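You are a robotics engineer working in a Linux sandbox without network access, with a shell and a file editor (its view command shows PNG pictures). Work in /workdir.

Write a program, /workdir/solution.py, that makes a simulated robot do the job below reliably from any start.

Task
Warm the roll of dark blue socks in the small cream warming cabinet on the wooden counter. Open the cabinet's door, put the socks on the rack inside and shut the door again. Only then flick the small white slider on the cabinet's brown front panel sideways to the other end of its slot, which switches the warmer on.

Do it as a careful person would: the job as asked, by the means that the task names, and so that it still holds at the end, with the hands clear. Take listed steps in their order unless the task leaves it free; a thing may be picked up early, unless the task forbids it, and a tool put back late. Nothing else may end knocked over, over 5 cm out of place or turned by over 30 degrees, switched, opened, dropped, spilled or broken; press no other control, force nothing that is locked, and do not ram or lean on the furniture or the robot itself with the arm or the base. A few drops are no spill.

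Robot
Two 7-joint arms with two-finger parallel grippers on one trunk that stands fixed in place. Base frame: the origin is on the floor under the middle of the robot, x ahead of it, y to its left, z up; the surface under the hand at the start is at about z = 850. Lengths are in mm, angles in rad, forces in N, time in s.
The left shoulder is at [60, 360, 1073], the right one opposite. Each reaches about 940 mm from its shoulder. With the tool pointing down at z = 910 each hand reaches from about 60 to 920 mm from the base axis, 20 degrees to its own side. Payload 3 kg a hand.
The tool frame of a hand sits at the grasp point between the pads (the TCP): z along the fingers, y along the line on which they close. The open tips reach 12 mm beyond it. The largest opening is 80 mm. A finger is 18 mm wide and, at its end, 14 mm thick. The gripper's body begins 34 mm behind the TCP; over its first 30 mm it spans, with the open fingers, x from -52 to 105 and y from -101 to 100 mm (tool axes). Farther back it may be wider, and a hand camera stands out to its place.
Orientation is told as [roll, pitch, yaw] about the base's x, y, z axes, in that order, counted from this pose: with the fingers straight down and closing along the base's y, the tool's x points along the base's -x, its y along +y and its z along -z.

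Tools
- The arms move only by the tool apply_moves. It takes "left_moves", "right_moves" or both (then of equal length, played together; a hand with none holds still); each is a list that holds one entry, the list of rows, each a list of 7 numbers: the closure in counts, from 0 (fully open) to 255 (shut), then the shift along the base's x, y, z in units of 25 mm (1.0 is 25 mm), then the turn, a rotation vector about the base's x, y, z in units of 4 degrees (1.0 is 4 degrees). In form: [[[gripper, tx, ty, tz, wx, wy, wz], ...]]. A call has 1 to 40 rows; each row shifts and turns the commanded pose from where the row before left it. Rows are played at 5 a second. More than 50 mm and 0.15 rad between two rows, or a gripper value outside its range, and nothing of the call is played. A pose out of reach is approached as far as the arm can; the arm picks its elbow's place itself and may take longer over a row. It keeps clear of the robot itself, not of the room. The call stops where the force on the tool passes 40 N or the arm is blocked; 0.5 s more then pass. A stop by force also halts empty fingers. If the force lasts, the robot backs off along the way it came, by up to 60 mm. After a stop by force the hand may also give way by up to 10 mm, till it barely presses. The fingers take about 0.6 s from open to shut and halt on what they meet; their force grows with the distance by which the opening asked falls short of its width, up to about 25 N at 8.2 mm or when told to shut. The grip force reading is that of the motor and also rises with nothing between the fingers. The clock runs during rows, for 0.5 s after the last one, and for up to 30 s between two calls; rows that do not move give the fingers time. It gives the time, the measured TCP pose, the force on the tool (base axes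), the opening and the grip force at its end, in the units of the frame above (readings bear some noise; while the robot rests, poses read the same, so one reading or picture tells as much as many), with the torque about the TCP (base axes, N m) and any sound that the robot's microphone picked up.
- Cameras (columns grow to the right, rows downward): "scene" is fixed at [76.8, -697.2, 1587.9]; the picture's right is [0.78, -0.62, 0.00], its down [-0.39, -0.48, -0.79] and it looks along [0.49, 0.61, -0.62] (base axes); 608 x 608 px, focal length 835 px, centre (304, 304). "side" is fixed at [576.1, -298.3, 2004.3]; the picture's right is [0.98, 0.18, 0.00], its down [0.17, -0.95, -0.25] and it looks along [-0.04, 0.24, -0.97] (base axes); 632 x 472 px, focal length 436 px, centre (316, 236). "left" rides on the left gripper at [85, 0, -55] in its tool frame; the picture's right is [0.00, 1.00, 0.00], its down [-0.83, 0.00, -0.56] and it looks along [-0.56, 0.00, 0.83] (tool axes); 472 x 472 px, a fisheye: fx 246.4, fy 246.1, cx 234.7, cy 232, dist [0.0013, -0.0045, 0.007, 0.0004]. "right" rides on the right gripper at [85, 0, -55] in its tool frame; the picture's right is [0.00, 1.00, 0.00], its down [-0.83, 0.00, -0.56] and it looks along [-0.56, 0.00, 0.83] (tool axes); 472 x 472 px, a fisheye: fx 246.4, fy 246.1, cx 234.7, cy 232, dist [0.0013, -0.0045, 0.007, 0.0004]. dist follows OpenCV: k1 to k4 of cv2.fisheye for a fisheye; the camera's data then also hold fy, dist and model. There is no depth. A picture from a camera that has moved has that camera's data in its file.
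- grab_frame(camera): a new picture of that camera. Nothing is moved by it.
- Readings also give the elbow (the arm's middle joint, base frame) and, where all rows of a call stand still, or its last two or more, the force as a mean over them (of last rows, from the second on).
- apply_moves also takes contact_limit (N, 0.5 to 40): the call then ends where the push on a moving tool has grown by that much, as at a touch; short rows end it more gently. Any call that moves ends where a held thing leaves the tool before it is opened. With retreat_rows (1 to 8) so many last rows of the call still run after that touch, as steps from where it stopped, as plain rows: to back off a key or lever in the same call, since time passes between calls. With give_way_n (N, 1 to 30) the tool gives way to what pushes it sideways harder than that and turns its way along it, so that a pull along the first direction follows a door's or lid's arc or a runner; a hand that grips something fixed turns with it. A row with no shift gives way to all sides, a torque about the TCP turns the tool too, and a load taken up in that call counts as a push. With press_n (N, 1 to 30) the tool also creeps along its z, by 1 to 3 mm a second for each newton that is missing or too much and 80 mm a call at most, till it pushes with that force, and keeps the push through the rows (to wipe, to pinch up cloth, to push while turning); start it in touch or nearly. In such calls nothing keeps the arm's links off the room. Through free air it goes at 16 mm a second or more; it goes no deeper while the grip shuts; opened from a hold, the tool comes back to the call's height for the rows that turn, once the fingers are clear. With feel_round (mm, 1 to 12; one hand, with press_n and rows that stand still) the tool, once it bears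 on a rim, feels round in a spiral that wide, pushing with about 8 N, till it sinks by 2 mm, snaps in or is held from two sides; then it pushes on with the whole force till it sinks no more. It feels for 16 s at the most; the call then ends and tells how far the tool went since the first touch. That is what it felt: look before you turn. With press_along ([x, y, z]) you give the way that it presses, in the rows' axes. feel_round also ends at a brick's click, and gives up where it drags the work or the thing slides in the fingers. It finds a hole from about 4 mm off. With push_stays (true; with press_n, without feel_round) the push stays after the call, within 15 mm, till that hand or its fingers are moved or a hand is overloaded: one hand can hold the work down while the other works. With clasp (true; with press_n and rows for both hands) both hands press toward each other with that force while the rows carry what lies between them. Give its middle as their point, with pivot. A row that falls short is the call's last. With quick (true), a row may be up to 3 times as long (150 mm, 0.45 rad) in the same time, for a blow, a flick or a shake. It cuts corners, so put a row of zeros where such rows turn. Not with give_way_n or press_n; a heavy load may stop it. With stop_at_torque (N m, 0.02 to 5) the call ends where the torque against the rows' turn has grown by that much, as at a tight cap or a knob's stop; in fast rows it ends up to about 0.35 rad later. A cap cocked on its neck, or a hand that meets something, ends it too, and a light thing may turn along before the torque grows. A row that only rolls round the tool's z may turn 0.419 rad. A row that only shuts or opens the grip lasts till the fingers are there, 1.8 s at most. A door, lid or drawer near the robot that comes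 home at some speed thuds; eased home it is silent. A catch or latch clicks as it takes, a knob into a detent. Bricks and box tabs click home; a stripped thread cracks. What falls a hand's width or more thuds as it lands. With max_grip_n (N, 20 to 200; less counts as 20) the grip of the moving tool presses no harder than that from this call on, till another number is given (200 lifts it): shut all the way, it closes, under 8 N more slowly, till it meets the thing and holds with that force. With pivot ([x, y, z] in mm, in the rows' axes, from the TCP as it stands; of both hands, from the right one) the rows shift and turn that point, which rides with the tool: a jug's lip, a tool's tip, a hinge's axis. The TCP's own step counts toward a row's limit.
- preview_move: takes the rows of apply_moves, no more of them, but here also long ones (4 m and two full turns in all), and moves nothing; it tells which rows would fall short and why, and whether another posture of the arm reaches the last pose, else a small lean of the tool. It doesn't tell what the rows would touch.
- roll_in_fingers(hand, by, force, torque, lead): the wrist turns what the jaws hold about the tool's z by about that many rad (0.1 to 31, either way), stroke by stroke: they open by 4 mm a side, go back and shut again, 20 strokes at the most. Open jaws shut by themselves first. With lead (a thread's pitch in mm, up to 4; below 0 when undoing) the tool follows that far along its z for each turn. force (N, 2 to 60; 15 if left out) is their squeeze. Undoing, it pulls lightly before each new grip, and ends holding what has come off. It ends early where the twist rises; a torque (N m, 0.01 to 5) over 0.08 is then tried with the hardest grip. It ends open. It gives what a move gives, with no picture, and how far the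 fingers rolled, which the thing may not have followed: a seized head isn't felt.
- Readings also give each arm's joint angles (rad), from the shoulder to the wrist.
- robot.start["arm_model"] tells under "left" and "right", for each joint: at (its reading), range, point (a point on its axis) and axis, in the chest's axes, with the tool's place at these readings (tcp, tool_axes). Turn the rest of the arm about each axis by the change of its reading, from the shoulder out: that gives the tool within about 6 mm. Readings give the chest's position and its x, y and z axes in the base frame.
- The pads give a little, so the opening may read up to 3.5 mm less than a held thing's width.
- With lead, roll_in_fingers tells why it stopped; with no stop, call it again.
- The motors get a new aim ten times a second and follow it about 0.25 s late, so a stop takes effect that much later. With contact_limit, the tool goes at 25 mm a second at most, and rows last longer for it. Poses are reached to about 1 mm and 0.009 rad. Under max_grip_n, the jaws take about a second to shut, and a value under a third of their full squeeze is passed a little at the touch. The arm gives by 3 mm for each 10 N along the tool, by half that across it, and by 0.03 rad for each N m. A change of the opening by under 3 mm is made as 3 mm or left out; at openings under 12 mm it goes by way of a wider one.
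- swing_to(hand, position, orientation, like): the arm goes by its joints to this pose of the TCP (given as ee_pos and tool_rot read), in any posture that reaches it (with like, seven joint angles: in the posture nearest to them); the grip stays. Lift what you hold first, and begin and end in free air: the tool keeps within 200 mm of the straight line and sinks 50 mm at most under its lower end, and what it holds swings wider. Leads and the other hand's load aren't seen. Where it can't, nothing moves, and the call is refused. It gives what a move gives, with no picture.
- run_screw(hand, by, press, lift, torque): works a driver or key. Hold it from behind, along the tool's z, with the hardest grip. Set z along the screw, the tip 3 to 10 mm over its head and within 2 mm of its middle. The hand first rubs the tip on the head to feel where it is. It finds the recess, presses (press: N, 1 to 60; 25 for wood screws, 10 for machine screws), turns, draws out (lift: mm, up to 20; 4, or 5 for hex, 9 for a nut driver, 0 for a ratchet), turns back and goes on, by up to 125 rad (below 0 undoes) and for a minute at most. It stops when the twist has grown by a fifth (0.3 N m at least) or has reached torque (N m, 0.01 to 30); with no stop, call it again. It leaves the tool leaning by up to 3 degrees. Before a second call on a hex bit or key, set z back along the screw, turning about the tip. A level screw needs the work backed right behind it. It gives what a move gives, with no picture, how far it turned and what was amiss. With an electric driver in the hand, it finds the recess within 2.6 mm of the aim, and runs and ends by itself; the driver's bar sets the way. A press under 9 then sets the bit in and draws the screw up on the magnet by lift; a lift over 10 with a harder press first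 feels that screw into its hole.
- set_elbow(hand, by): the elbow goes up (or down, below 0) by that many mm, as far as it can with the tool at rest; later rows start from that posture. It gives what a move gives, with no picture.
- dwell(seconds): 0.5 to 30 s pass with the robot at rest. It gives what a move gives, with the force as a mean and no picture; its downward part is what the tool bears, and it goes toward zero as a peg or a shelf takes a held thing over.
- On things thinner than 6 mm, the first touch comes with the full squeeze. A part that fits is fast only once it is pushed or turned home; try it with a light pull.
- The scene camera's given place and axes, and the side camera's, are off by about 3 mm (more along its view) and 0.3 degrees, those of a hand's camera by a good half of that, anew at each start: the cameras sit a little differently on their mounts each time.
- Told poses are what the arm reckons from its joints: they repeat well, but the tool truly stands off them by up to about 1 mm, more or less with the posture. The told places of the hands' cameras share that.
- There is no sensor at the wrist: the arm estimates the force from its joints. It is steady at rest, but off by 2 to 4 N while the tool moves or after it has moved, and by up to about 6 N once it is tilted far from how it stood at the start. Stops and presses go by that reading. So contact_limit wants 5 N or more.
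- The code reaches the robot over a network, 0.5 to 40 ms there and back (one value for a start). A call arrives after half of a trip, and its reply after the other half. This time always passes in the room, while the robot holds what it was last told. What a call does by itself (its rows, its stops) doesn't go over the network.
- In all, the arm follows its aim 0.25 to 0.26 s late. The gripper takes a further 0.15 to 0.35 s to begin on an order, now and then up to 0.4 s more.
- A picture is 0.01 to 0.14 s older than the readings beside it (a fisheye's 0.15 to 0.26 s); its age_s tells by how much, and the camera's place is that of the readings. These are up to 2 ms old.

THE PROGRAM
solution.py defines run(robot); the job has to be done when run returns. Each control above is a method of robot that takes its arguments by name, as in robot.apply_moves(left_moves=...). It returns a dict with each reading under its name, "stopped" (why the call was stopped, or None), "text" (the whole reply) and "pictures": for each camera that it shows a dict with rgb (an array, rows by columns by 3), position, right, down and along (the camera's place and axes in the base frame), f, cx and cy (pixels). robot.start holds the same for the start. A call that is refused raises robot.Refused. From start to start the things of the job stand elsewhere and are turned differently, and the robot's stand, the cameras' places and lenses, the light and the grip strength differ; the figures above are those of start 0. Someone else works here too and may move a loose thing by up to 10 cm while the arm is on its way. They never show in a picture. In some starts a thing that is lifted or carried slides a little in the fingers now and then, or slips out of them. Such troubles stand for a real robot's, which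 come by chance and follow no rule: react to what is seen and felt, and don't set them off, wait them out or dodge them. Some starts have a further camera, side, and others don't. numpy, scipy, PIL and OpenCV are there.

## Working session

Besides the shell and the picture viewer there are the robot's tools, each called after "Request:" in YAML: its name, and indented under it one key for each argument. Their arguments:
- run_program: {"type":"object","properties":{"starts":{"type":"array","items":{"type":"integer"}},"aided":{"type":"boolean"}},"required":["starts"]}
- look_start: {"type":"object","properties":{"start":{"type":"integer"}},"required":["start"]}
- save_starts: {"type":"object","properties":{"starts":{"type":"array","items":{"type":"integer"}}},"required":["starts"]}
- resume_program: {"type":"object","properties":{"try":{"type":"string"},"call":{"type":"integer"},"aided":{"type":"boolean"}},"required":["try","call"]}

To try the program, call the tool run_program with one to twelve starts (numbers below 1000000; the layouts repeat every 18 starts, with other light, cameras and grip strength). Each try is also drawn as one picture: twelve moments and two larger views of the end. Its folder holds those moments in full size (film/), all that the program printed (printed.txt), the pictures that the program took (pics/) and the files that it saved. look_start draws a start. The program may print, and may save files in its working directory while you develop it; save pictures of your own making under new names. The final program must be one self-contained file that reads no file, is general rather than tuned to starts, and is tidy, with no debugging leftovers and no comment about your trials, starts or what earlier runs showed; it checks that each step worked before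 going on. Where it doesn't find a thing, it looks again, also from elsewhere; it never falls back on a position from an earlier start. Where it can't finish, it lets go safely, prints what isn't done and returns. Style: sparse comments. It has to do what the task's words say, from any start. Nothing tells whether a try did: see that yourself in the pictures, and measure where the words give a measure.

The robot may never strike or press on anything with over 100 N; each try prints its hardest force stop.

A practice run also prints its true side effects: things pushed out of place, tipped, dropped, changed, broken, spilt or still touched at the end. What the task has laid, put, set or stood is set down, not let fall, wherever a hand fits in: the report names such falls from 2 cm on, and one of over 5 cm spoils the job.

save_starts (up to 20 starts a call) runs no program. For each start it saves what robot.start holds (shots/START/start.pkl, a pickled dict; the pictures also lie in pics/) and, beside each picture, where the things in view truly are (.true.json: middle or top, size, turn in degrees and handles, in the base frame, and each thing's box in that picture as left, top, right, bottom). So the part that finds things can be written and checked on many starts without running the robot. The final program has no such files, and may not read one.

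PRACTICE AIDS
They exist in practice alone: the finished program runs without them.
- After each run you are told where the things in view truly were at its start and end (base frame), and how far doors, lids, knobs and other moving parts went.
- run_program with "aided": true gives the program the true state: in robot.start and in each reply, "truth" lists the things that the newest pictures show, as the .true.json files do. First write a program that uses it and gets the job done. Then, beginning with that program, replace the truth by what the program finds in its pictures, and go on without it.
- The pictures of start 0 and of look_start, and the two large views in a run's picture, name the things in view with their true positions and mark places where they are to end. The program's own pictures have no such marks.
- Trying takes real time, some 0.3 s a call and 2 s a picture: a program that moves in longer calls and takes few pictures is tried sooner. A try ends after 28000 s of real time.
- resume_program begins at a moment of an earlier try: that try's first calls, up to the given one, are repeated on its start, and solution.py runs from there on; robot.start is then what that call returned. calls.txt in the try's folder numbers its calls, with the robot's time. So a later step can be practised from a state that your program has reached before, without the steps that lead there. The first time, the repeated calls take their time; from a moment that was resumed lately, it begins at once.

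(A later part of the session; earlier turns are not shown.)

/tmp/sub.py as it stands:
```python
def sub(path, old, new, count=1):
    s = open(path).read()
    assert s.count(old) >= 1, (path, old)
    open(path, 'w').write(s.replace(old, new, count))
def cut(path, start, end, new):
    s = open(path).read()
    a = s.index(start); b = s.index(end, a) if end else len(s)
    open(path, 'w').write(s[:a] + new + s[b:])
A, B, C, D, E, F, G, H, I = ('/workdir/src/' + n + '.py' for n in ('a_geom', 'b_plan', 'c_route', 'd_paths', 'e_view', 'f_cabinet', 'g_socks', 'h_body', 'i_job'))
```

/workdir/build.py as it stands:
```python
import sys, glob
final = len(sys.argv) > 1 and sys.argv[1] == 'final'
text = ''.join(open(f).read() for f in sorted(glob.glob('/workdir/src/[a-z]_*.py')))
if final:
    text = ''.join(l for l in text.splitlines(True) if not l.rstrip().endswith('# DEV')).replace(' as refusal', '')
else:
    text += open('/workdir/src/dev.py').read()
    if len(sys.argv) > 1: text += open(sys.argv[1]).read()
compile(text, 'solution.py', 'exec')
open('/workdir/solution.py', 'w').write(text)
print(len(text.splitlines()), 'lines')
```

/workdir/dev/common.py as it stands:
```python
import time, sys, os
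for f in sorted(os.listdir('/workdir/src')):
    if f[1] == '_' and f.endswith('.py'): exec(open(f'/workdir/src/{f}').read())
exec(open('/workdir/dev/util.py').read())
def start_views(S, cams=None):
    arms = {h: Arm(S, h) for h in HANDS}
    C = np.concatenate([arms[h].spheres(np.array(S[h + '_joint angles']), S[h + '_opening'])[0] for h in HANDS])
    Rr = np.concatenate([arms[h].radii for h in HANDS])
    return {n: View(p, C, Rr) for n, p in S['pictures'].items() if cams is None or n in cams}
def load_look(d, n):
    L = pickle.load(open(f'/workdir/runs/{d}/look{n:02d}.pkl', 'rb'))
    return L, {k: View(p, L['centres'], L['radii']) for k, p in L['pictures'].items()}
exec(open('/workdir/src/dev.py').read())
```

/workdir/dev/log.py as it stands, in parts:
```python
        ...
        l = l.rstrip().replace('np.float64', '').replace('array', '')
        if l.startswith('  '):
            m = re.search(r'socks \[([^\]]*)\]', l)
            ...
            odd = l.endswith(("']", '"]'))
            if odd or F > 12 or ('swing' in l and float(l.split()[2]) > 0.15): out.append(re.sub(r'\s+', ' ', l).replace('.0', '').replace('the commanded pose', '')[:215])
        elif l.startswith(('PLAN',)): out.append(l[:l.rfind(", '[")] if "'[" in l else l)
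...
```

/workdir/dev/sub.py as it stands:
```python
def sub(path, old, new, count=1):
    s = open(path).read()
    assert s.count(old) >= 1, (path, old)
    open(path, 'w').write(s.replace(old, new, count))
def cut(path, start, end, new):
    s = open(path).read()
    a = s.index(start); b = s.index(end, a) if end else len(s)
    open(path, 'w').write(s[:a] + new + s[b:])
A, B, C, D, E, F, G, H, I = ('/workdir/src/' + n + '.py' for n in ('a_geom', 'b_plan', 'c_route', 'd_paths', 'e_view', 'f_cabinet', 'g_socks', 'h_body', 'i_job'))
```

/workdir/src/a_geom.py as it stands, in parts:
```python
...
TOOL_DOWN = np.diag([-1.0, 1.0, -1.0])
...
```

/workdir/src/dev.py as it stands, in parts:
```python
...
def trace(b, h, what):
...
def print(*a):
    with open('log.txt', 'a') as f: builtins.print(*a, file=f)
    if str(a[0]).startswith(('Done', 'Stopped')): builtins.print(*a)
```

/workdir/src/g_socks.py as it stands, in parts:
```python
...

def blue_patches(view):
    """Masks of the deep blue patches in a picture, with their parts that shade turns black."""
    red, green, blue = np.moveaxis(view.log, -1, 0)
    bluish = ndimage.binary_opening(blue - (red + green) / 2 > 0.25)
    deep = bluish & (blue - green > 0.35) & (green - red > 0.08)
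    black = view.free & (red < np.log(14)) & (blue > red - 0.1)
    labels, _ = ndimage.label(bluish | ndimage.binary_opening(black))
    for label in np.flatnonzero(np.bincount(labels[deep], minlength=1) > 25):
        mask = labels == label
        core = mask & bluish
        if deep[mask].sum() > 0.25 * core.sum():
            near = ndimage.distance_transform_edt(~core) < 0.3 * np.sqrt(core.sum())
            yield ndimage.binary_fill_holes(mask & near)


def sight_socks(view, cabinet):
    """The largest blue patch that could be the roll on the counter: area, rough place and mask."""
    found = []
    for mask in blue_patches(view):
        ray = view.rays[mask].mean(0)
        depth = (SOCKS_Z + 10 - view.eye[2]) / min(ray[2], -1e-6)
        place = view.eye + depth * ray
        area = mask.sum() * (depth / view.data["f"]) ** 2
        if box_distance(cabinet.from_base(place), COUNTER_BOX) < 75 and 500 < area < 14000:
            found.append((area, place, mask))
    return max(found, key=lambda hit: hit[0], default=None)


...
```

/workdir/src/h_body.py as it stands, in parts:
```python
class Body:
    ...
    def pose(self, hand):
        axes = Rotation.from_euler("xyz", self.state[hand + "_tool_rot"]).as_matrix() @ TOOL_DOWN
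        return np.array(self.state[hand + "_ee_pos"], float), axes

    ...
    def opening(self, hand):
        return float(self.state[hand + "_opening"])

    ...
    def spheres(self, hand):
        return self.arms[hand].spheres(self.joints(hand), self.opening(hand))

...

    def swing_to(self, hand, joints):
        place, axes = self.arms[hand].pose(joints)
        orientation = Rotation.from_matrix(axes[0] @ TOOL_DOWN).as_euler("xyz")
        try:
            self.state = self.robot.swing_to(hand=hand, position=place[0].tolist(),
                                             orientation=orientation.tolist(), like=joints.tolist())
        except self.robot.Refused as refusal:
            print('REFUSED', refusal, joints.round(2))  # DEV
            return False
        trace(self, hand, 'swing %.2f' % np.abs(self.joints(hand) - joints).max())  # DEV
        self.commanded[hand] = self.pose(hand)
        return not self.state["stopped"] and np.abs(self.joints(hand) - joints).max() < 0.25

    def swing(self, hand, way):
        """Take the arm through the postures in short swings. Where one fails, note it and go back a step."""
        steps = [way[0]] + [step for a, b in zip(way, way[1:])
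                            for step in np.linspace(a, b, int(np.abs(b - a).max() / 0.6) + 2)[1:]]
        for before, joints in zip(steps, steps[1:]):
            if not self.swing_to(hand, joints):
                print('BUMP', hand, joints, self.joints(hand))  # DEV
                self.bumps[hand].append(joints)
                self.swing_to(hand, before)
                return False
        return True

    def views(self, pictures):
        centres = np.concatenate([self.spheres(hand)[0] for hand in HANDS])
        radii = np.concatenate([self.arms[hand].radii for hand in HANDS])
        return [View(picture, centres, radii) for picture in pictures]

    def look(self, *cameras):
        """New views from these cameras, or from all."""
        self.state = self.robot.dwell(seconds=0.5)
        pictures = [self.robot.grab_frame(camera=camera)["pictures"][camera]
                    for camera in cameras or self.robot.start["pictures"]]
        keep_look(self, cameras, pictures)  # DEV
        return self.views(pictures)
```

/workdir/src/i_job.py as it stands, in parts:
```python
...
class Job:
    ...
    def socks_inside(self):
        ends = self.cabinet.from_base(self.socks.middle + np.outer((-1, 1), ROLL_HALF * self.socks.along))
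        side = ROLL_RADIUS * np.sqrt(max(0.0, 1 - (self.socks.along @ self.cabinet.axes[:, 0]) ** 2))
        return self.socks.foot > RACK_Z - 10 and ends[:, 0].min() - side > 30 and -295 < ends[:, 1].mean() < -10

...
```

View /workdir/pics/ov.png

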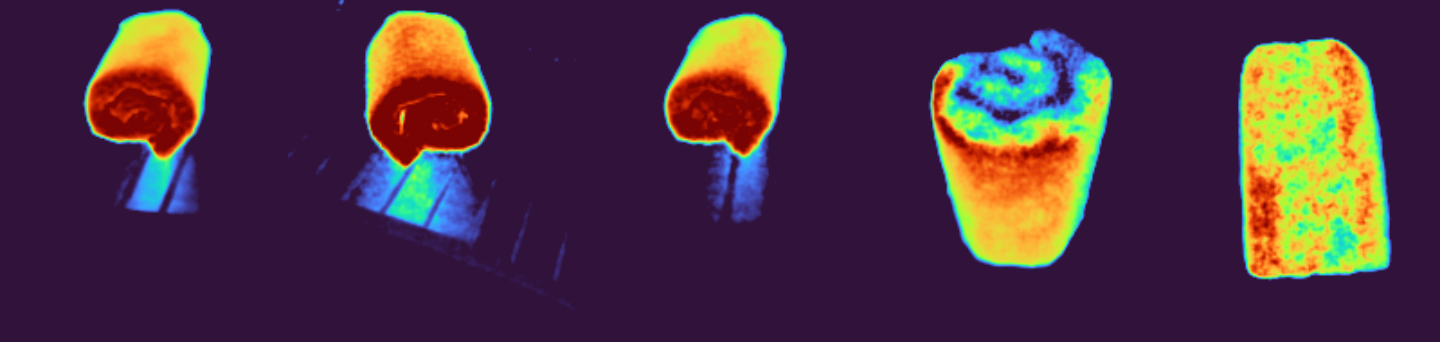

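```bash
cd /workdir && python3 - <<'EOF'
exec(open('/workdir/dev/sub.py').read())
cut(G, "def blue_patches", "def sight_socks", '''def blue_patches(view):
    """Masks of the deep blue patches in a picture, with their parts that shade turns black but without reflections."""
    red, green, blue = np.moveaxis(view.log, -1, 0)
    blueness = blue - (red + green) / 2
    bluish = ndimage.binary_opening(blueness > 0.25)
    deep = bluish & (blue - green > 0.35) & (green - red > 0.08)
    black = view.free & (red < np.log(14)) & (blue > red - 0.1)
    labels, _ = ndimage.label(bluish | ndimage.binary_opening(black))
    for label in np.flatnonzero(np.bincount(labels[deep], minlength=1) > 25):
        mask = labels == label
        core = mask & bluish
        if deep[mask].sum() > 0.25 * core.sum():
            near = ndimage.distance_transform_edt(~core) < 0.3 * np.sqrt(core.sum())
            pale = (blueness < 0.6 * np.median(blueness[core])) & (red > np.log(22))
            kept = ndimage.binary_dilation(ndimage.binary_opening(~pale & mask, iterations=2), iterations=2)
            yield ndimage.binary_fill_holes(mask & near & (kept if core.sum() > 1500 else True))


''')
sub(I, "ends[:, 0].min() - side > 30", "ends[:, 0].min() - side > 22")
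cut(H, "    def swing_to(self, hand, joints):", "    def views(", '''    def swing_to(self, hand, joints):
        place, axes = self.arms[hand].pose(joints)
        orientation = Rotation.from_matrix(axes[0] @ TOOL_DOWN).as_euler("xyz")
        before = self.joints(hand)  # DEV
        try:
            self.state = self.robot.swing_to(hand=hand, position=place[0].tolist(),
                                             orientation=orientation.tolist(), like=joints.tolist())
        except self.robot.Refused as refusal:
            print('REFUSED', refusal, joints.round(2))  # DEV
            return False
        trace(self, hand, 'swing %.2f %d' % (np.abs(self.joints(hand) - joints).max(), self.stray(hand, joints)))  # DEV
        print(' SW', hand, *before.round(3), *joints.round(3), *self.joints(hand))  # DEV
        self.commanded[hand] = self.pose(hand)
        return not self.state["stopped"]

    def stray(self, hand, joints):
        """How far the arm's links are from where the posture has them."""
        arm = self.arms[hand]
        offsets = arm.spheres(joints, self.opening(hand)) - self.spheres(hand)
        return np.linalg.norm(offsets[0, arm.link_of >= 3], axis=1).max()

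    def swing(self, hand, way):
        """Take the arm through the postures in short swings. Where one is stopped, note it and go back a step."""
        steps = [way[0]] + [step for a, b in zip(way, way[1:])
                            for step in np.linspace(a, b, int(np.abs(b - a).max() / 0.6) + 2)[1:]]
        for before, joints in zip(steps, steps[1:]):
            if not self.swing_to(hand, joints):
                print('BUMP', hand, joints, self.joints(hand))  # DEV
                self.bumps[hand].append(joints)
                self.swing_to(hand, before)
                return False
            if self.stray(hand, joints) > 60:
                return False
        return True

''')
EOF
sed -i "s/        if l.startswith('  '):/        if l.startswith(' SW'): continue\n        if l.startswith('  '):/; s/float(l.split()\[2\]) > 0.15/float(l.split()[3]) > 35/" dev/log.py
python3 build.py; OMP_NUM_THREADS=1 python3 dev/t22.py 010_start5:9 010_start7:16 008_start1:29 008_start6:9 008_start6:8 008_start1:24 008_start1:7; cat dev/t11.py
```

```text
1292 lines
exec(open('/workdir/dev/common.py').read())
cams=sys.argv[3].split(',') if len(sys.argv)>3 else None
for i in range(int(sys.argv[1]),int(sys.argv[2])):
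    S,th=load(i); cab=Frame(*true_frame(th)); V=start_views(S,cams); t0=time.time()
    t=th.get('rolled socks'); r,sh=find_socks(list(V.values()),cab)
    seen=[n for n,v in V.items() if sight_socks(v,cab)]
    if r is None or t is None: print(i,r,t is None); continue
    f=Frame(*t['centre'][:2],rad(t['yaw']))
    print(i,f.from_base(r.middle).round(1),round(np.degrees(wrap(r.yaw-f.yaw,np.pi))),round(np.degrees(r.pitch)),'%.2f'%sh,seen,'%.1f'%(time.time()-t0),flush=True)
```

Request:
run_program:
  starts: [10,11,12,13,14,15,16,17]
  aided: true

```text
start 10: the program ran to its end; ended at 175 s after 99 calls; force stops 0; side effects: none; picture: runs/011_start10/film.png
truly, at the start (base frame, mm): towel warmer door middle [740.0, 134.0, 971.0], turned to 0.0 degrees (shut 0.0, open 105.0); rolled socks middle [649.0, -233.0, 880.0], turned -24.0 degrees; towel warmer switch middle [724.0, -53.0, 960.0], slid to 0.0 (shut 0.0, open 14.0); towel warmer middle [866.0, 95.0, 965.0], turned -90.0 degrees; green hot towel middle [663.0, -463.0, 853.0], its own corners [[591.0, -374.0, 853.0], [575.0, -531.0, 853.0], [731.0, -549.0, 853.0], [747.0, -393.0, 853.0]], 100% lying open
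truly, at the end (base frame, mm): towel warmer door middle [740.0, 134.0, 971.0], turned to 0.0 degrees (shut 0.0, open 105.0); towel warmer switch middle [724.0, -67.0, 960.0], slid to 14.0 (shut 0.0, open 14.0); green hot towel middle [663.0, -463.0, 853.0], its own corners [[591.0, -374.0, 853.0], [575.0, -531.0, 853.0], [731.0, -549.0, 853.0], [747.0, -393.0, 853.0]], 100% lying open
truly, parts that move: towel warmer door turns from 0 (shut) to 105 (open) degrees: 0 at the start, 0 to 90 on the way, 0 at the end; towel warmer switch slides from 0 (shut) to 14 (open) mm: 0 at the start, 0 to 14 on the way, 14 at the end; second linen door turns from 0 (shut) to 105 (open) degrees: 0 at the start, 0 to 0 on the way, 0 at the end; hanging peg turns from -35 (shut) to 35 (open) degrees: -0 at the start, -0 to -0 on the way, -0 at the end; sock frame peg turns from 0 (shut) to 30 (open) degrees: -0 at the start, -0 to -0 on the way, -0 at the end
Done: the socks are on the rack, the door is shut and the warmer is on.

start 11: the program ran to its end; ended at 183 s after 102 calls; force stops 0; side effects: none; picture: runs/011_start11/film.png
truly, at the start (base frame, mm): towel warmer door middle [840.0, 284.0, 971.0], turned to 0.0 degrees (shut 0.0, open 105.0); rolled socks middle [707.0, -96.0, 880.0], turned -65.0 degrees; towel warmer switch middle [825.0, 97.0, 960.0], slid to 0.0 (shut 0.0, open 14.0); green hot towel middle [763.0, -313.0, 853.0], its own corners [[691.0, -224.0, 853.0], [675.0, -380.0, 853.0], [831.0, -399.0, 853.0], [847.0, -242.0, 853.0]], 100% lying open
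truly, at the end (base frame, mm): towel warmer door middle [840.0, 284.0, 971.0], turned to 0.0 degrees (shut 0.0, open 105.0); towel warmer switch middle [825.0, 83.0, 960.0], slid to 14.0 (shut 0.0, open 14.0); spray bottle trigger middle [750.0, -763.0, 1075.0], turned to -0.0 degrees (shut 0.0, open 20.0)
truly, parts that move: towel warmer door turns from 0 (shut) to 105 (open) degrees: 0 at the start, 0 to 90.6 on the way, 0 at the end; towel warmer switch slides from 0 (shut) to 14 (open) mm: 0 at the start, 0 to 14 on the way, 14 at the end; spray bottle trigger turns from 0 (shut) to 20 (open) degrees: -0 at the start, -0 to -0 on the way, -0 at the end; second linen door turns from 0 (shut) to 105 (open) degrees: 0 at the start, 0 to 0 on the way, 0 at the end
Done: the socks are on the rack, the door is shut and the warmer is on.

start 12: the program ran to its end; ended at 178 s after 102 calls; force stops 0; side effects: none; picture: runs/011_start12/film.png
truly, at the start (base frame, mm): towel warmer door middle [740.0, 184.0, 971.0], turned to 0.0 degrees (shut 0.0, open 105.0); rolled socks middle [600.0, -190.0, 880.0], turned -91.0 degrees; towel warmer switch middle [724.0, -3.0, 960.0], slid to 0.0 (shut 0.0, open 14.0); towel warmer middle [866.0, 145.0, 965.0], turned -90.0 degrees
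truly, at the end (base frame, mm): towel warmer door middle [740.0, 184.0, 971.0], turned to 0.0 degrees (shut 0.0, open 105.0); towel warmer switch middle [724.0, -17.0, 960.0], slid to 14.0 (shut 0.0, open 14.0); green hot towel middle [663.0, -413.0, 853.0], its own corners [[591.0, -324.0, 853.0], [575.0, -481.0, 853.0], [731.0, -499.0, 853.0], [747.0, -343.0, 853.0]], 100% lying open; rinsing cup middle [670.0, -660.0, 894.0], turned 180.0 degrees
truly, parts that move: towel warmer door turns from 0 (shut) to 105 (open) degrees: 0 at the start, 0 to 90.6 on the way, 0 at the end; towel warmer switch slides from 0 (shut) to 14 (open) mm: 0 at the start, 0 to 14 on the way, 14 at the end; second linen door turns from 0 (shut) to 105 (open) degrees: 0 at the start, 0 to 0 on the way, 0 at the end; hanging peg turns from -35 (shut) to 35 (open) degrees: -0 at the start, -0 to -0 on the way, -0 at the end
Done: the socks are on the rack, the door is shut and the warmer is on.

start 13: the program ran to its end; ended at 197 s after 110 calls; force stops 0; side effects: none; picture: runs/011_start13/film.png
truly, at the start (base frame, mm): towel warmer door middle [393.0, 794.0, 971.0], turned to 0.0 degrees (shut 0.0, open 105.0); rolled socks middle [658.0, 450.0, 880.0], turned -54.0 degrees; towel warmer switch middle [514.0, 652.0, 960.0], slid to 0.0 (shut 0.0, open 14.0)
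truly, at the end (base frame, mm): towel warmer door middle [393.0, 794.0, 971.0], turned to 0.0 degrees (shut 0.0, open 105.0); towel warmer switch middle [524.0, 642.0, 960.0], slid to 14.0 (shut 0.0, open 14.0); towel warmer middle [510.0, 856.0, 965.0], turned -45.0 degrees; softener refill pouch middle [666.0, 846.0, 1460.0], turned -47.0 degrees
truly, parts that move: towel warmer door turns from 0 (shut) to 105 (open) degrees: 0 at the start, 0 to 90.4 on the way, 0 at the end; towel warmer switch slides from 0 (shut) to 14 (open) mm: 0 at the start, 0 to 14 on the way, 14 at the end
Done: the socks are on the rack, the door is shut and the warmer is on.

start 14: the program ran to its end; ended at 189 s after 108 calls; force stops 0; side effects: none; picture: runs/011_start14/film.png
truly, at the start (base frame, mm): towel warmer door middle [690.0, 434.0, 971.0], turned to 0.0 degrees (shut 0.0, open 105.0); rolled socks middle [576.0, 78.0, 880.0], turned 34.0 degrees; towel warmer switch middle [675.0, 247.0, 960.0], slid to 0.0 (shut 0.0, open 14.0); green hot towel middle [613.0, -163.0, 853.0], its own corners [[541.0, -74.0, 853.0], [525.0, -230.0, 853.0], [681.0, -249.0, 853.0], [697.0, -93.0, 853.0]], 100% lying open; rechargeable battery middle [790.0, -170.0, 874.0], turned 180.0 degrees; rechargeable battery middle [790.0, -210.0, 874.0], turned 180.0 degrees; battery charger middle [872.0, -70.0, 874.0], turned -90.0 degrees; towel warmer middle [816.0, 395.0, 965.0], turned -90.0 degrees
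truly, at the end (base frame, mm): towel warmer door middle [690.0, 434.0, 971.0], turned to 0.0 degrees (shut 0.0, open 105.0); towel warmer switch middle [675.0, 233.0, 960.0], slid to 14.0 (shut 0.0, open 14.0); spray bottle trigger middle [600.0, -614.0, 1075.0], turned to -0.0 degrees (shut 0.0, open 20.0); spray bottle middle [600.0, -650.0, 985.0], turned -90.0 degrees
truly, parts that move: towel warmer door turns from 0 (shut) to 105 (open) degrees: 0 at the start, 0 to 90.2 on the way, 0 at the end; towel warmer switch slides from 0 (shut) to 14 (open) mm: 0 at the start, 0 to 14 on the way, 14 at the end; refill pump slides from 0 (shut) to 30 (open) mm: -0 at the start, -0 to -0 on the way, -0 at the end; spray bottle trigger turns from 0 (shut) to 20 (open) degrees: -0 at the start, -0 to -0 on the way, -0 at the end; second linen door turns from 0 (shut) to 105 (open) degrees: 0 at the start, 0 to 0 on the way, 0 at the end
Done: the socks are on the rack, the door is shut and the warmer is on.

start 15: the program ran to its end; ended at 161 s after 93 calls; force stops 0; side effects: none; picture: runs/011_start15/film.png
truly, at the start (base frame, mm): towel warmer door middle [740.0, 84.0, 971.0], turned to 0.0 degrees (shut 0.0, open 105.0); rolled socks middle [618.0, -335.0, 880.0], turned 150.0 degrees; towel warmer switch middle [725.0, -103.0, 960.0], slid to 0.0 (shut 0.0, open 14.0); towel warmer middle [866.0, 45.0, 965.0], turned -90.0 degrees
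truly, at the end (base frame, mm): towel warmer door middle [740.0, 84.0, 971.0], turned to 0.0 degrees (shut 0.0, open 105.0); towel warmer switch middle [724.0, -117.0, 960.0], slid to 14.0 (shut 0.0, open 14.0); green hot towel middle [663.0, -513.0, 853.0], its own corners [[591.0, -424.0, 853.0], [575.0, -580.0, 853.0], [731.0, -599.0, 853.0], [747.0, -442.0, 853.0]], 100% lying open
truly, parts that move: towel warmer door turns from 0 (shut) to 105 (open) degrees: 0 at the start, 0 to 90.2 on the way, 0 at the end; towel warmer switch slides from 0 (shut) to 14 (open) mm: 0 at the start, 0 to 14 on the way, 14 at the end; second linen door turns from 0 (shut) to 105 (open) degrees: 0 at the start, 0 to 0 on the way, 0 at the end
Done: the socks are on the rack, the door is shut and the warmer is on.

start 16: the program ran to its end; ended at 172 s after 98 calls; force stops 0; side effects: none; picture: runs/011_start16/film.png
truly, at the start (base frame, mm): towel warmer door middle [740.0, 84.0, 971.0], turned to 0.0 degrees (shut 0.0, open 105.0); rolled socks middle [710.0, -316.0, 880.0], turned 10.0 degrees; towel warmer switch middle [725.0, -103.0, 960.0], slid to 0.0 (shut 0.0, open 14.0); starch bottle middle [967.0, -199.0, 1460.0], turned -77.0 degrees; starch bottle middle [967.0, -282.0, 1460.0], turned -88.0 degrees; towel warmer middle [866.0, 45.0, 965.0], turned -90.0 degrees; softener refill pouch middle [969.0, -73.0, 1460.0], turned -92.0 degrees
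truly, at the end (base frame, mm): towel warmer door middle [740.0, 84.0, 971.0], turned to 0.0 degrees (shut 0.0, open 105.0); towel warmer switch middle [724.0, -117.0, 960.0], slid to 14.0 (shut 0.0, open 14.0); green hot towel middle [663.0, -513.0, 853.0], its own corners [[591.0, -424.0, 853.0], [575.0, -580.0, 853.0], [731.0, -599.0, 853.0], [747.0, -442.0, 853.0]], 100% lying open
truly, parts that move: towel warmer door turns from 0 (shut) to 105 (open) degrees: 0 at the start, 0 to 90.5 on the way, 0 at the end; towel warmer switch slides from 0 (shut) to 14 (open) mm: 0 at the start, 0 to 14 on the way, 14 at the end
Done: the socks are on the rack, the door is shut and the warmer is on.

start 17: the program ran to its end; ended at 201 s after 115 calls; force stops 0; side effects: none; picture: runs/011_start17/film.png
truly, at the start (base frame, mm): towel warmer door middle [865.0, -181.0, 971.0], turned to 0.0 degrees (shut 0.0, open 105.0); rolled socks middle [506.0, -328.0, 880.0], turned -62.0 degrees; towel warmer switch middle [722.0, -302.0, 960.0], slid to 0.0 (shut 0.0, open 14.0); starch bottle middle [826.0, -541.0, 1460.0], turned -122.0 degrees; green hot towel middle [389.0, -548.0, 853.0], its own corners [[401.0, -435.0, 853.0], [279.0, -534.0, 853.0], [376.0, -657.0, 853.0], [498.0, -558.0, 853.0]], 100% lying open; towel warmer middle [927.0, -298.0, 965.0], turned -135.0 degrees
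truly, at the end (base frame, mm): towel warmer door middle [865.0, -181.0, 971.0], turned to 0.0 degrees (shut 0.0, open 105.0); towel warmer switch middle [712.0, -312.0, 960.0], slid to 14.0 (shut 0.0, open 14.0)
truly, parts that move: towel warmer door turns from 0 (shut) to 105 (open) degrees: 0 at the start, 0 to 89.3 on the way, 0 at the end; towel warmer switch slides from 0 (shut) to 14 (open) mm: 0 at the start, 0 to 14 on the way, 14 at the end; second linen door turns from 0 (shut) to 105 (open) degrees: 0 at the start, 0 to 0 on the way, 0 at the end
Done: the socks are on the rack, the door is shut and the warmer is on.
```

```bash
cd /workdir && cat log.txt; rm -f log.txt; echo "print = builtins.print" >> dev/common.py; python3 dev/log.py 011 | grep -v "heard: click\|^KNOB\|^Done\|^DOOR 0\|, 1.0$" | cut -c1-200; grep -h "heard: click" runs/01[01]*/{log,printed}.txt 2>/dev/null | grep "op 9\|op 10" | sed 's/.* F \(\[[^]]*\]\).*door \([-0-9.]*\).*/\1 \2/' | paste -s
```

```text
010_start5:8 [ 10.9   2.  -12. ] 0.7661016949152543
010_start7:16 [21.8 -0.2  0.1] 0.9665551839464883
010_start5:9 [-26.7  -1.6   0.1] 0.9453924914675768
010_start7:16 [21.8 -0.2  0.1] 0.9665551839464883
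008_start1:29 [-15.8  -2.4  -0.1] 0.9935275080906149
010_start5:9 [-14.4  -1.2  -0. ] 0.9932203389830508
010_start7:16 [ 4.6 -0.1 -0. ] 0.9966329966329966
008_start1:29 [-17.   -2.5  -0.1] 0.9904153354632588
008_start6:9 [ 1.9  0.6 -0.1] 1.0
008_start6:8 [ 1.2  0.1 -0.1] 1.0
008_start1:24 [ 1.7 -1.3 -0.1] 0.9965635738831615
008_start1:7 [ 1.  -3.2 -0. ] 0.9446366782006921
===== 011_start10
PLAN socks ('right', (0, 0, -160, -155, 100), 0.73
 l swing 0.10 36 t 53.6 [377.8, 462.2, 1116.4] F [0.5, -1, -2.6] op 33.8 0 door 90 sw 0 socks [649, -233, 880] -24 0
===== 011_start11
PLAN socks ('left', (1, -12, -220, -155, 100), 0.73
===== 011_start12
PLAN socks ('left', (1, -12, -160, -155, 100), 0.73
 l swing 0.19 61 t 58.9 [539, 382, 1240.8] F [1.4, 0.5, 0.8] op 79.9 0 door 90.5 sw 0 socks [600, -190, 880] -91 0
ROUTE left 28 3
===== 011_start13
PLAN handle ('left', (-20, -20, 85, True), 0.44
PLAN socks ('left', (1, 24, -160, -140, 100), 0.55
 l play3 t 78.6 [669.3, 425.8, 883.6] F [1, 1.4, 1.6] op 54.6 19 door 90.4 sw 0 socks [654, 453, 880] -60 0 ['stopped in row 3 (left hand): the held thing left the tool;  is now the measured one']
PLAN handle ('left', (-20, -20, 60, True), 0.43
===== 011_start14
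PLAN socks ('left', (0, 24, -160, -140, 100), 0.73
FIT refit [687.7 588.5] -0.49 door 0.0 44 1.0 err [3.4 0.8] -0.49 door 0.0
FIT refit [687.7 589.1] -0.45 door 0.0 41 0.98 err [3.6 1.4] -0.45 door 0.0
===== 011_start15
PLAN socks ('right', (1, 12, -220, -155, 100), 0.73
 r play4 t 85.6 [804.9, 79.3, 913.5] F [0.8, 0.7, 5.5] op 40.3 22.3 door 90 sw 0 socks [836, 85, 909] -168 9 ["stopped in row 4 (right hand): the force on the tool changed by as much as was asked;  no
SOCKS (([  97., -158.,  908.]), 10, 0) 0.99 err [ 8.1  3.3 -0.1] -1
PLAN handle ('left', (40, 10, 60, True), 0.96
===== 011_start16
PLAN socks ('right', (1, 0, -190, -155, 120), 0.73
 r play4 t 89.9 [829.4, 85.1, 914.2] F [-0.9, 0.6, 1.2] op 38.3 36.9 door 90.3 sw 0 socks [862, 85, 910] 0 4 ["stopped in row 4 (right hand): the force on the tool changed by as much as was asked;  no
SOCKS (([ 113., -160.,  908.]), 2, 0) 0.99 err [-14.   -0.3  -0.1] 1
PLAN handle ('left', (40, -20, 60, True), 0.97
===== 011_start17
FIT survey [968.  -75.6] -42.2 door 0.0 110 0.35 err [19.5 -8.8] 2.83 door 0.0
FIT survey [966.6 -71.7] -41.46 door 0.0 126 0.37 err [19.4 -7.2] 3.57 door 0.0
FIT survey [946.1 -77.5] -36.4 door 0.0 84 0.31 err [ 32.9 -26.1] 8.63 door 0.0
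FIT refit [965.6 -61.5] -45.02 door 0.0 47 0.98 err [-5.6  0.7] 0.01 door 0.0
PLAN socks ('right', (1, 12, -190, -140, 100), 0.73
 r play3 t 97 [489.7, -309, 883] F [-0.8, -0.8, 2.8] op 49 36.4 door 89.3 sw 0 socks [503, -336, 880] -63 0 ['stopped in row 3 (right hand): the held thing left the tool;  is now the measured one']
 r play4 t 119.7 [915, -217.8, 914.4] F [0.1, -1.2, 2.7] op 37.8 38.8 door 89.3 sw 0 socks [941, -235, 909] -33 3 ["stopped in row 4 (right hand): the force on the tool changed by as much as was asked
[9.2, -2.7, -1.4] 0.2	[6.7, -2.8, 1.4] 0.3	[4.6, 4.6, 3.9] 0.7	[2.6, 9.6, -0.7] 0.3	[3.0, 1.0, 1.5] 0.1	[7.6, -6.4, 2.0] 0.1	[3.0, 2.5, 1.6] 0.1	[0.5, 1.2, -1.7] 0.5	[1.3, 6.7, -0.2] 0.1	[6.1, -1.1, 1.4] 0.1	[-1.3, -0.8, 0.3] 0.1	[-2.1, 3.5, 3.0] 0.0	[0.7, -1.7, -0.3] 0.1	[1.0, -1.1, -0.2] 0.7
```

```bash
cd /workdir; ls; wc -l src/*.py; cat src/a_geom.py src/b_plan.py
```

```text
build.py
dev
mont.py
pics
runs
shots
solution.py
src
start0
summ.py
  176 src/a_geom.py
   98 src/b_plan.py
   42 src/c_route.py
  106 src/d_paths.py
   45 src/dev.py
   63 src/e_view.py
  156 src/f_cabinet.py
  110 src/g_socks.py
  117 src/h_body.py
  379 src/i_job.py
 1292 total
"""Put the blue socks in the warming cabinet, shut its door and switch it on.

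Cabinet frame: origin on the floor under the door's hinge, x into the cabinet, y to its left.
Lengths are in mm. Moves are planned on a sphere model of the arms against a box model of the room.
"""
import itertools

import cv2
import numpy as np
from scipy import ndimage, optimize
from scipy.spatial.transform import Rotation

HANDS = ("left", "right")
UP = np.array([0.0, 0.0, 1.0])
TOOL_DOWN = np.diag([-1.0, 1.0, -1.0])
HAND_CAMERA, HAND_CAMERA_ALONG = np.array([85.0, 0.0, -55.0]), np.array([-0.56, 0.0, 0.83])
rad = np.radians

COUNTER_Z, COUNTER_EDGE, RACK_Z = 850.0, -182.0, 878.0
HANDLE = np.array([-32.4, -271.0, 971.0])
SLIDER_ENDS, SLIDER_Z, KNOB_FRONT, KNOB_WIDTH = (-341.0, -355.0), 960.0, -16.0, 12.0
LANE = -92.0
SOCKS_BOX = ((-46, -30, 850), (46, 30, 909))
SOCKS_AREA = ((-140, -130, 850), (140, 130, 905))
SOCKS_Z, ROLL_RADIUS, ROLL_HALF, ROLL_ROUND = 880.0, 27.5, 43.0, 7.0
DOOR_BOX = ((0, -308, 864), (16, 0, 1078))
HANDLE_BOX = ((-38, -276, 918), (0, -265, 1024))
SLIDER_BOX = ((-16, -363, 950), (0, -333, 970))
COUNTER_BOX = ((COUNTER_EDGE, -2500, 0), (400, 65, COUNTER_Z))
CABINET_BOX = ((17, -388, 850), (268, 2, 1080))
PANEL_BOX = ((0, -388, 850), (268, -308, 1080))
SHELL_BOXES = (((17, -308, 850), (268, 2, RACK_Z)), ((17, -308, 1064), (268, 2, 1080)),
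               ((17, -14, 850), (268, 2, 1080)), ((17, -308, 850), (268, -292, 1080)),
               ((248, -308, 850), (268, 2, 1080)))
SURROUNDINGS = (((350, -2500, 0), (900, 1500, 2500)),  # back wall
                ((-2500, 830, 0), (900, 1500, 2500)),  # side wall
                ((110, -2500, 1325), (400, 160, 2200)),  # shelves
                ((50, 160, 1345), (400, 830, 2200)),  # peg hanger
                ((-2500, 710, 1200), (-700, 830, 1750)),  # first aid cupboard
                ((-2500, 150, 0), (-820, 830, 1080)),  # work table
                ((-170, -2500, 850), (400, -920, 1180)),  # cup and bottles
                ((80, -920, 850), (400, -590, 902)))  # charger
STAND_BOXES = (((-250, -510, 0), (180, 510, 745)), ((-400, -60, 0), (-110, 60, 1650)),
               ((-200, -140, 1470), (10, 140, 1650)), ((-1500, -1500, 0), (-200, 1500, 1150)))


def turn_z(angle):
    c, s = np.cos(angle), np.sin(angle)
    return np.array([[c, -s, 0.0], [s, c, 0.0], [0.0, 0.0, 1.0]])


def aim(yaw, tilt, camera_up=False, lean=0.0):
    """Tool axes with the fingers raised by tilt from straight down toward the heading yaw."""
    axes = turn_z(yaw) @ Rotation.from_euler("yx", [-tilt, lean]).as_matrix() @ TOOL_DOWN
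    return axes @ turn_z(np.pi) if camera_up else axes


def rotation_between(start, end):
    return Rotation.from_matrix(end @ np.swapaxes(start, -1, -2)).as_rotvec()


def wrap(angle, period=2 * np.pi):
    return (angle + period / 2) % period - period / 2


def box_distance(points, box):
    low, high = np.array(box, np.float32)
    gap = np.abs(points - (low + high) / 2) - (high - low) / 2
    x, y, z = gap[..., 0], gap[..., 1], gap[..., 2]
    outside = np.sqrt(np.maximum(x, 0) ** 2 + np.maximum(y, 0) ** 2 + np.maximum(z, 0) ** 2)
    return outside + np.minimum(np.maximum(np.maximum(x, y), z), 0)


def rod(start, end, radius, count):
    return [(*p, radius) for p in np.linspace(start, end, count)]


class Frame:
    """A place and a heading on the floor."""

    def __init__(self, x, y, yaw):
        self.origin, self.yaw, self.axes = np.array([x, y, 0.0]), yaw, turn_z(yaw)

    def to_base(self, points):
        return np.asarray(points) @ self.axes.T + self.origin

    def from_base(self, points):
        return (np.asarray(points) - self.origin) @ self.axes

    def swung(self, door_angle):
        return Frame(self.origin[0], self.origin[1], self.yaw - door_angle)


class Arm:
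    """Batched kinematics of one arm, and the spheres that cover it."""

    # Right arm at zero readings, from its shoulder; the left arm is its mirror image.
    LINKS = (rod((0, 0, -290), (0, 0, -200), 85, 2),
             rod((0, 0, -110), (0, -60, 0), 64, 3),
             rod((0, 65, 0), (0, 0, 170), 64, 4),
             [(5, 5, 240, 64)] + rod((82, 20, 316), (82, 60, 316), 58, 2),
             rod((82, -60, 316), (0, 0, 415), 62, 3),
             rod((0, 0, 460), (0, 65, 550), 56, 3) + rod((0, 85, 600), (0, 92, 650), 40, 2)
             + rod((0, 35, 700), (0, 80, 700), 54, 2),
             [(0, -5, 700, 52), (-45, 0, 700, 52)] + rod((-88, 0, 660), (-88, 0, 735), 50, 3))
    HAND = ([(0, 0, -122, 45), (0, 0, -155, 46), (0, -58, -122, 35), (92, 0, -64, 20), (58, 0, -83, 12)]
            + rod((0, -84, -53), (0, 84, -53), 19, 9) + rod((0, -73, -78), (0, 73, -78), 29, 6)
            + rod((-38, -22, -63), (-38, 22, -63), 15, 3) + rod((-38, -22, -90), (-38, 22, -90), 15, 3))
    FINGER = ((0, 6, 3.5, 9), (0, 9, -9, 11), (0, 13, -24, 13))

    def __init__(self, start, hand):
        model, chest = start["arm_model"][hand], np.array(start["chest position"], float)
        axes = np.array(start["chest axes"], float).T
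        self.at = np.array(model["at"])
        self.low, self.high = np.array(model["range"]).T
        self.points = np.array(model["point"]) @ axes.T + chest
        self.axes = np.array(model["axis"]) @ axes.T
        self.axes /= np.linalg.norm(self.axes, axis=1)[:, None]
        self.tcp = axes @ model["tcp"] + chest
        self.tool = Rotation.from_matrix(axes @ np.array(model["tool_axes"]).T).as_matrix()
        self.cross = np.array([np.cross(np.eye(3), axis) for axis in self.axes])
        self.mirror = np.array([1, 1 if hand == "right" else -1, 1])
        turns, shifts = self.chain(np.zeros(7))
        self.links = [(np.array(link)[:, :3] * self.mirror + self.points[0] - shifts[j, 0]) @ turns[j, 0]
                      for j, link in enumerate(self.LINKS)]
        balls = [*self.LINKS, self.HAND, self.FINGER * 2]
        self.radii = np.array([ball[3] for link in balls for ball in link], np.float32)
        self.link_of = np.array([j for j, link in enumerate(balls) for _ in link])

    def chain(self, joints):
        change = (np.atleast_2d(joints) - self.at).T[..., None, None]
        cross = self.cross[:, None]
        steps = np.eye(3) + np.sin(change) * cross + (1 - np.cos(change)) * (cross @ cross)
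        turns, shifts = np.zeros((8, change.shape[1], 3, 3)), np.zeros((8, change.shape[1], 3))
        turns[0] = np.eye(3)
        for j in range(7):
            turns[j + 1] = turns[j] @ steps[j]
            shifts[j + 1] = shifts[j] + (turns[j] - turns[j + 1]) @ self.points[j]
        return turns, shifts

    def pose(self, joints):
        turns, shifts = self.chain(joints)
        return turns[7] @ self.tcp + shifts[7], turns[7] @ self.tool

    def spheres(self, joints, opening):
        turns, shifts = self.chain(joints)
        finger = np.array(self.FINGER)[:, :3] + (0, opening / 2, 0)
        hand = np.vstack([np.array(self.HAND)[:, :3] * self.mirror, finger, finger * (1, -1, 1)])
        parts = [*self.links, hand @ self.tool.T + self.tcp]
        return np.concatenate([part @ turns[j].transpose(0, 2, 1) + shifts[j][:, None]
                               for j, part in enumerate(parts)], 1).astype(np.float32)

    def step(self, joints, place, axes, damping, stride):
        """One least-squares step toward the poses; also the error before it and the Jacobian."""
        turns, shifts = self.chain(joints)
        tcp = turns[7] @ self.tcp + shifts[7]
        spin = np.einsum("jnab,jb->nja", turns[:7], self.axes)
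        pivot = np.einsum("jnab,jb->nja", turns[:7], self.points) + shifts[:7].transpose(1, 0, 2)
        jacobian = np.concatenate([np.cross(spin, tcp[:, None] - pivot) / 300, spin], 2)
        error = np.hstack([(place - tcp) / 300, rotation_between(turns[7] @ self.tool, axes)])
        gram = jacobian.transpose(0, 2, 1) @ jacobian
        change = (jacobian @ np.linalg.solve(gram + damping * np.eye(6), error[..., None]))[..., 0]
        change /= np.maximum(1, np.abs(change).max(1) / stride)[:, None]
        return np.clip(joints + change, self.low, self.high), np.linalg.norm(error, axis=1), gram

    def solve(self, joints, place, axes):
        joints, solved = joints.copy(), np.zeros(len(joints), bool)
        for damping in np.geomspace(0.05, 1e-4, 22):
            busy = np.flatnonzero(~solved)
            if len(busy):
                joints[busy], error, _ = self.step(joints[busy], place[busy], axes[busy], damping, 0.5)
                solved[busy] = error < 2e-3
        return joints, solved

    def limit_margin(self, joints):
        return np.minimum(joints - self.low, self.high - joints).min(-1)


class Room:
    """What one arm has to keep clear of."""

    def __init__(self, arm, cabinet, other_arm, loose, hollow, bumps):
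        self.arm, self.cabinet, self.other_arm, self.loose, self.bumps = arm, cabinet, other_arm, loose, bumps
        self.near = (COUNTER_BOX, PANEL_BOX) + (SHELL_BOXES if hollow else (CABINET_BOX,))
        self.moving = arm.link_of >= 3
        self.hand = arm.link_of[self.moving] >= 7
        self.finger = arm.link_of[self.moving] == 8

    def clearance(self, joints, opening, door, touch=None):
        """The least gap left by each posture. Close work is guided by sight, so then the hand's gaps count double."""
        arm = self.arm
        every = arm.spheres(joints, opening)
        centres, radii = every[:, self.moving], arm.radii[self.moving]
        local = self.cabinet.from_base(centres).astype(np.float32)
        c, s = (f(np.reshape(door, (-1, 1))).astype(np.float32) for f in (np.cos, np.sin))
        x, y, z = local[..., 0], local[..., 1], local[..., 2]
        on_door = np.stack([c * x - s * y, s * x + c * y, z], -1)
        gaps = [box_distance(local, box) for box in self.near] + [box_distance(on_door, DOOR_BOX)]
        for name, points, box in (("handle", on_door, HANDLE_BOX), ("slider", local, SLIDER_BOX)):
            gaps.append(box_distance(points, box) + 100 * (self.finger & (touch == name)))
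        gaps += [box_distance(frame.from_base(centres), box) for frame, box in self.loose]
        gap = np.min(gaps, 0) - radii
        if touch:
            gap = gap * np.where(self.hand, 2, 1) + 20 * (self.finger & (touch != "socks"))
        far = [box_distance(local, box) for box in SURROUNDINGS] + [box_distance(centres, box) for box in STAND_BOXES]
        gap = np.minimum(gap, np.min(far, 0) - radii - 10 * ~self.hand).min(1)
        base, outer = arm.link_of <= 2, arm.link_of >= 6
        gap = np.minimum(gap, self.apart(every[:, outer], arm.radii[outer], every[:, base], arm.radii[base]) - 15)
        forearm, hand = arm.link_of == 5, arm.link_of == 7
        gap = np.minimum(gap, self.apart(every[:, hand][:, 2:], arm.radii[hand][2:],
                                         every[:, forearm], arm.radii[forearm]) + 15)
        if self.other_arm is not None:
            gap = np.minimum(gap, self.apart(centres, radii, self.other_arm, arm.radii) - 35)
        for posture in self.bumps:
            gap = np.minimum(gap, 100 * np.linalg.norm(joints - posture, axis=-1) - 25)
        return gap

    @staticmethod
    def apart(a, a_radii, b, b_radii):
        square = (a ** 2).sum(-1)[..., None] + (b ** 2).sum(-1)[:, None] - 2 * a @ b.transpose(0, 2, 1)
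        return (np.sqrt(np.maximum(square, 0)) - a_radii[:, None] - b_radii).min((1, 2))


class Plan:
    def __init__(self, hand, option, path, joints, quality):
        self.hand, self.option, self.path, self.joints, self.quality = hand, option, path, joints, quality


def track(room, joints, paths, which, touch):
    """Follow paths[which] from the given postures as the controller would, and rate each try.

    A path is a list of (place, axes, opening, door angle). A rating of 1 leaves ample room to
    obstacles, joint limits and singular postures; at 0 one of them is met.
    """
    arm = room.arm
    places, axes, _, doors = (np.array([[point[k] for point in path] for path in paths]) for k in range(4))
    history = np.zeros((len(joints), places.shape[1], 7))
    quality, joints = np.full(len(joints), 1.5), joints.copy()
    for k in range(places.shape[1]):
        live = np.flatnonzero(quality > 0)
        if not len(live):
            break
        now, path = joints[live], which[live]
        for stride in (0.08, 0.12, 0.2, 0.2, 0.2):
            now, error, gram = arm.step(now, places[path, k], axes[path, k], 1e-4, stride)
        agility = np.sqrt(np.maximum(np.linalg.eigvalsh(gram)[:, 0], 0))
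        gap = room.clearance(now, paths[0][k][2], doors[path, k], touch)
        rating = np.min([gap / 25, (arm.limit_margin(now) - 0.03) / 0.25, (agility - 0.06) / 0.14], 0)
        quality[live] = np.minimum(quality[live], np.where(error < 5e-3, rating, -1))
        joints[live] = history[live, k] = now
    return history, quality


def search(room, hand, options, make_path, current, rng, touch, tries):
    """Plans for the options' paths, each from some posture that reaches its start."""
    arm, paths = room.arm, [make_path(option) for option in options]
    which = np.arange(max(tries, len(paths))) % len(paths)
    seeds = rng.uniform(arm.low + 0.3, arm.high - 0.3, (len(which), 7))
    near = rng.random(len(which)) < 0.25
    seeds[near] = np.clip(current + rng.normal(0, 0.4, (near.sum(), 7)), arm.low, arm.high)
    places, axes = (np.array([path[0][k] for path in paths]) for k in (0, 1))
    plans = []
    for _ in range(2):
        joints, solved = arm.solve(seeds, places[which], axes[which])
        which = which[solved]
        history, quality = track(room, joints[solved], paths, which, touch)
        plans += [Plan(hand, options[which[i]], paths[which[i]], history[i], min(quality[i], 1))
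                  for i in np.flatnonzero(quality > 0)]
        best = np.argsort(-quality)[:40].repeat(tries // 160)
        if not len(best):
            break
        which = which[best]
        seeds = np.clip(history[best, 0] + rng.normal(0, 0.3, (len(best), 7)), arm.low, arm.high)
    return plans
```

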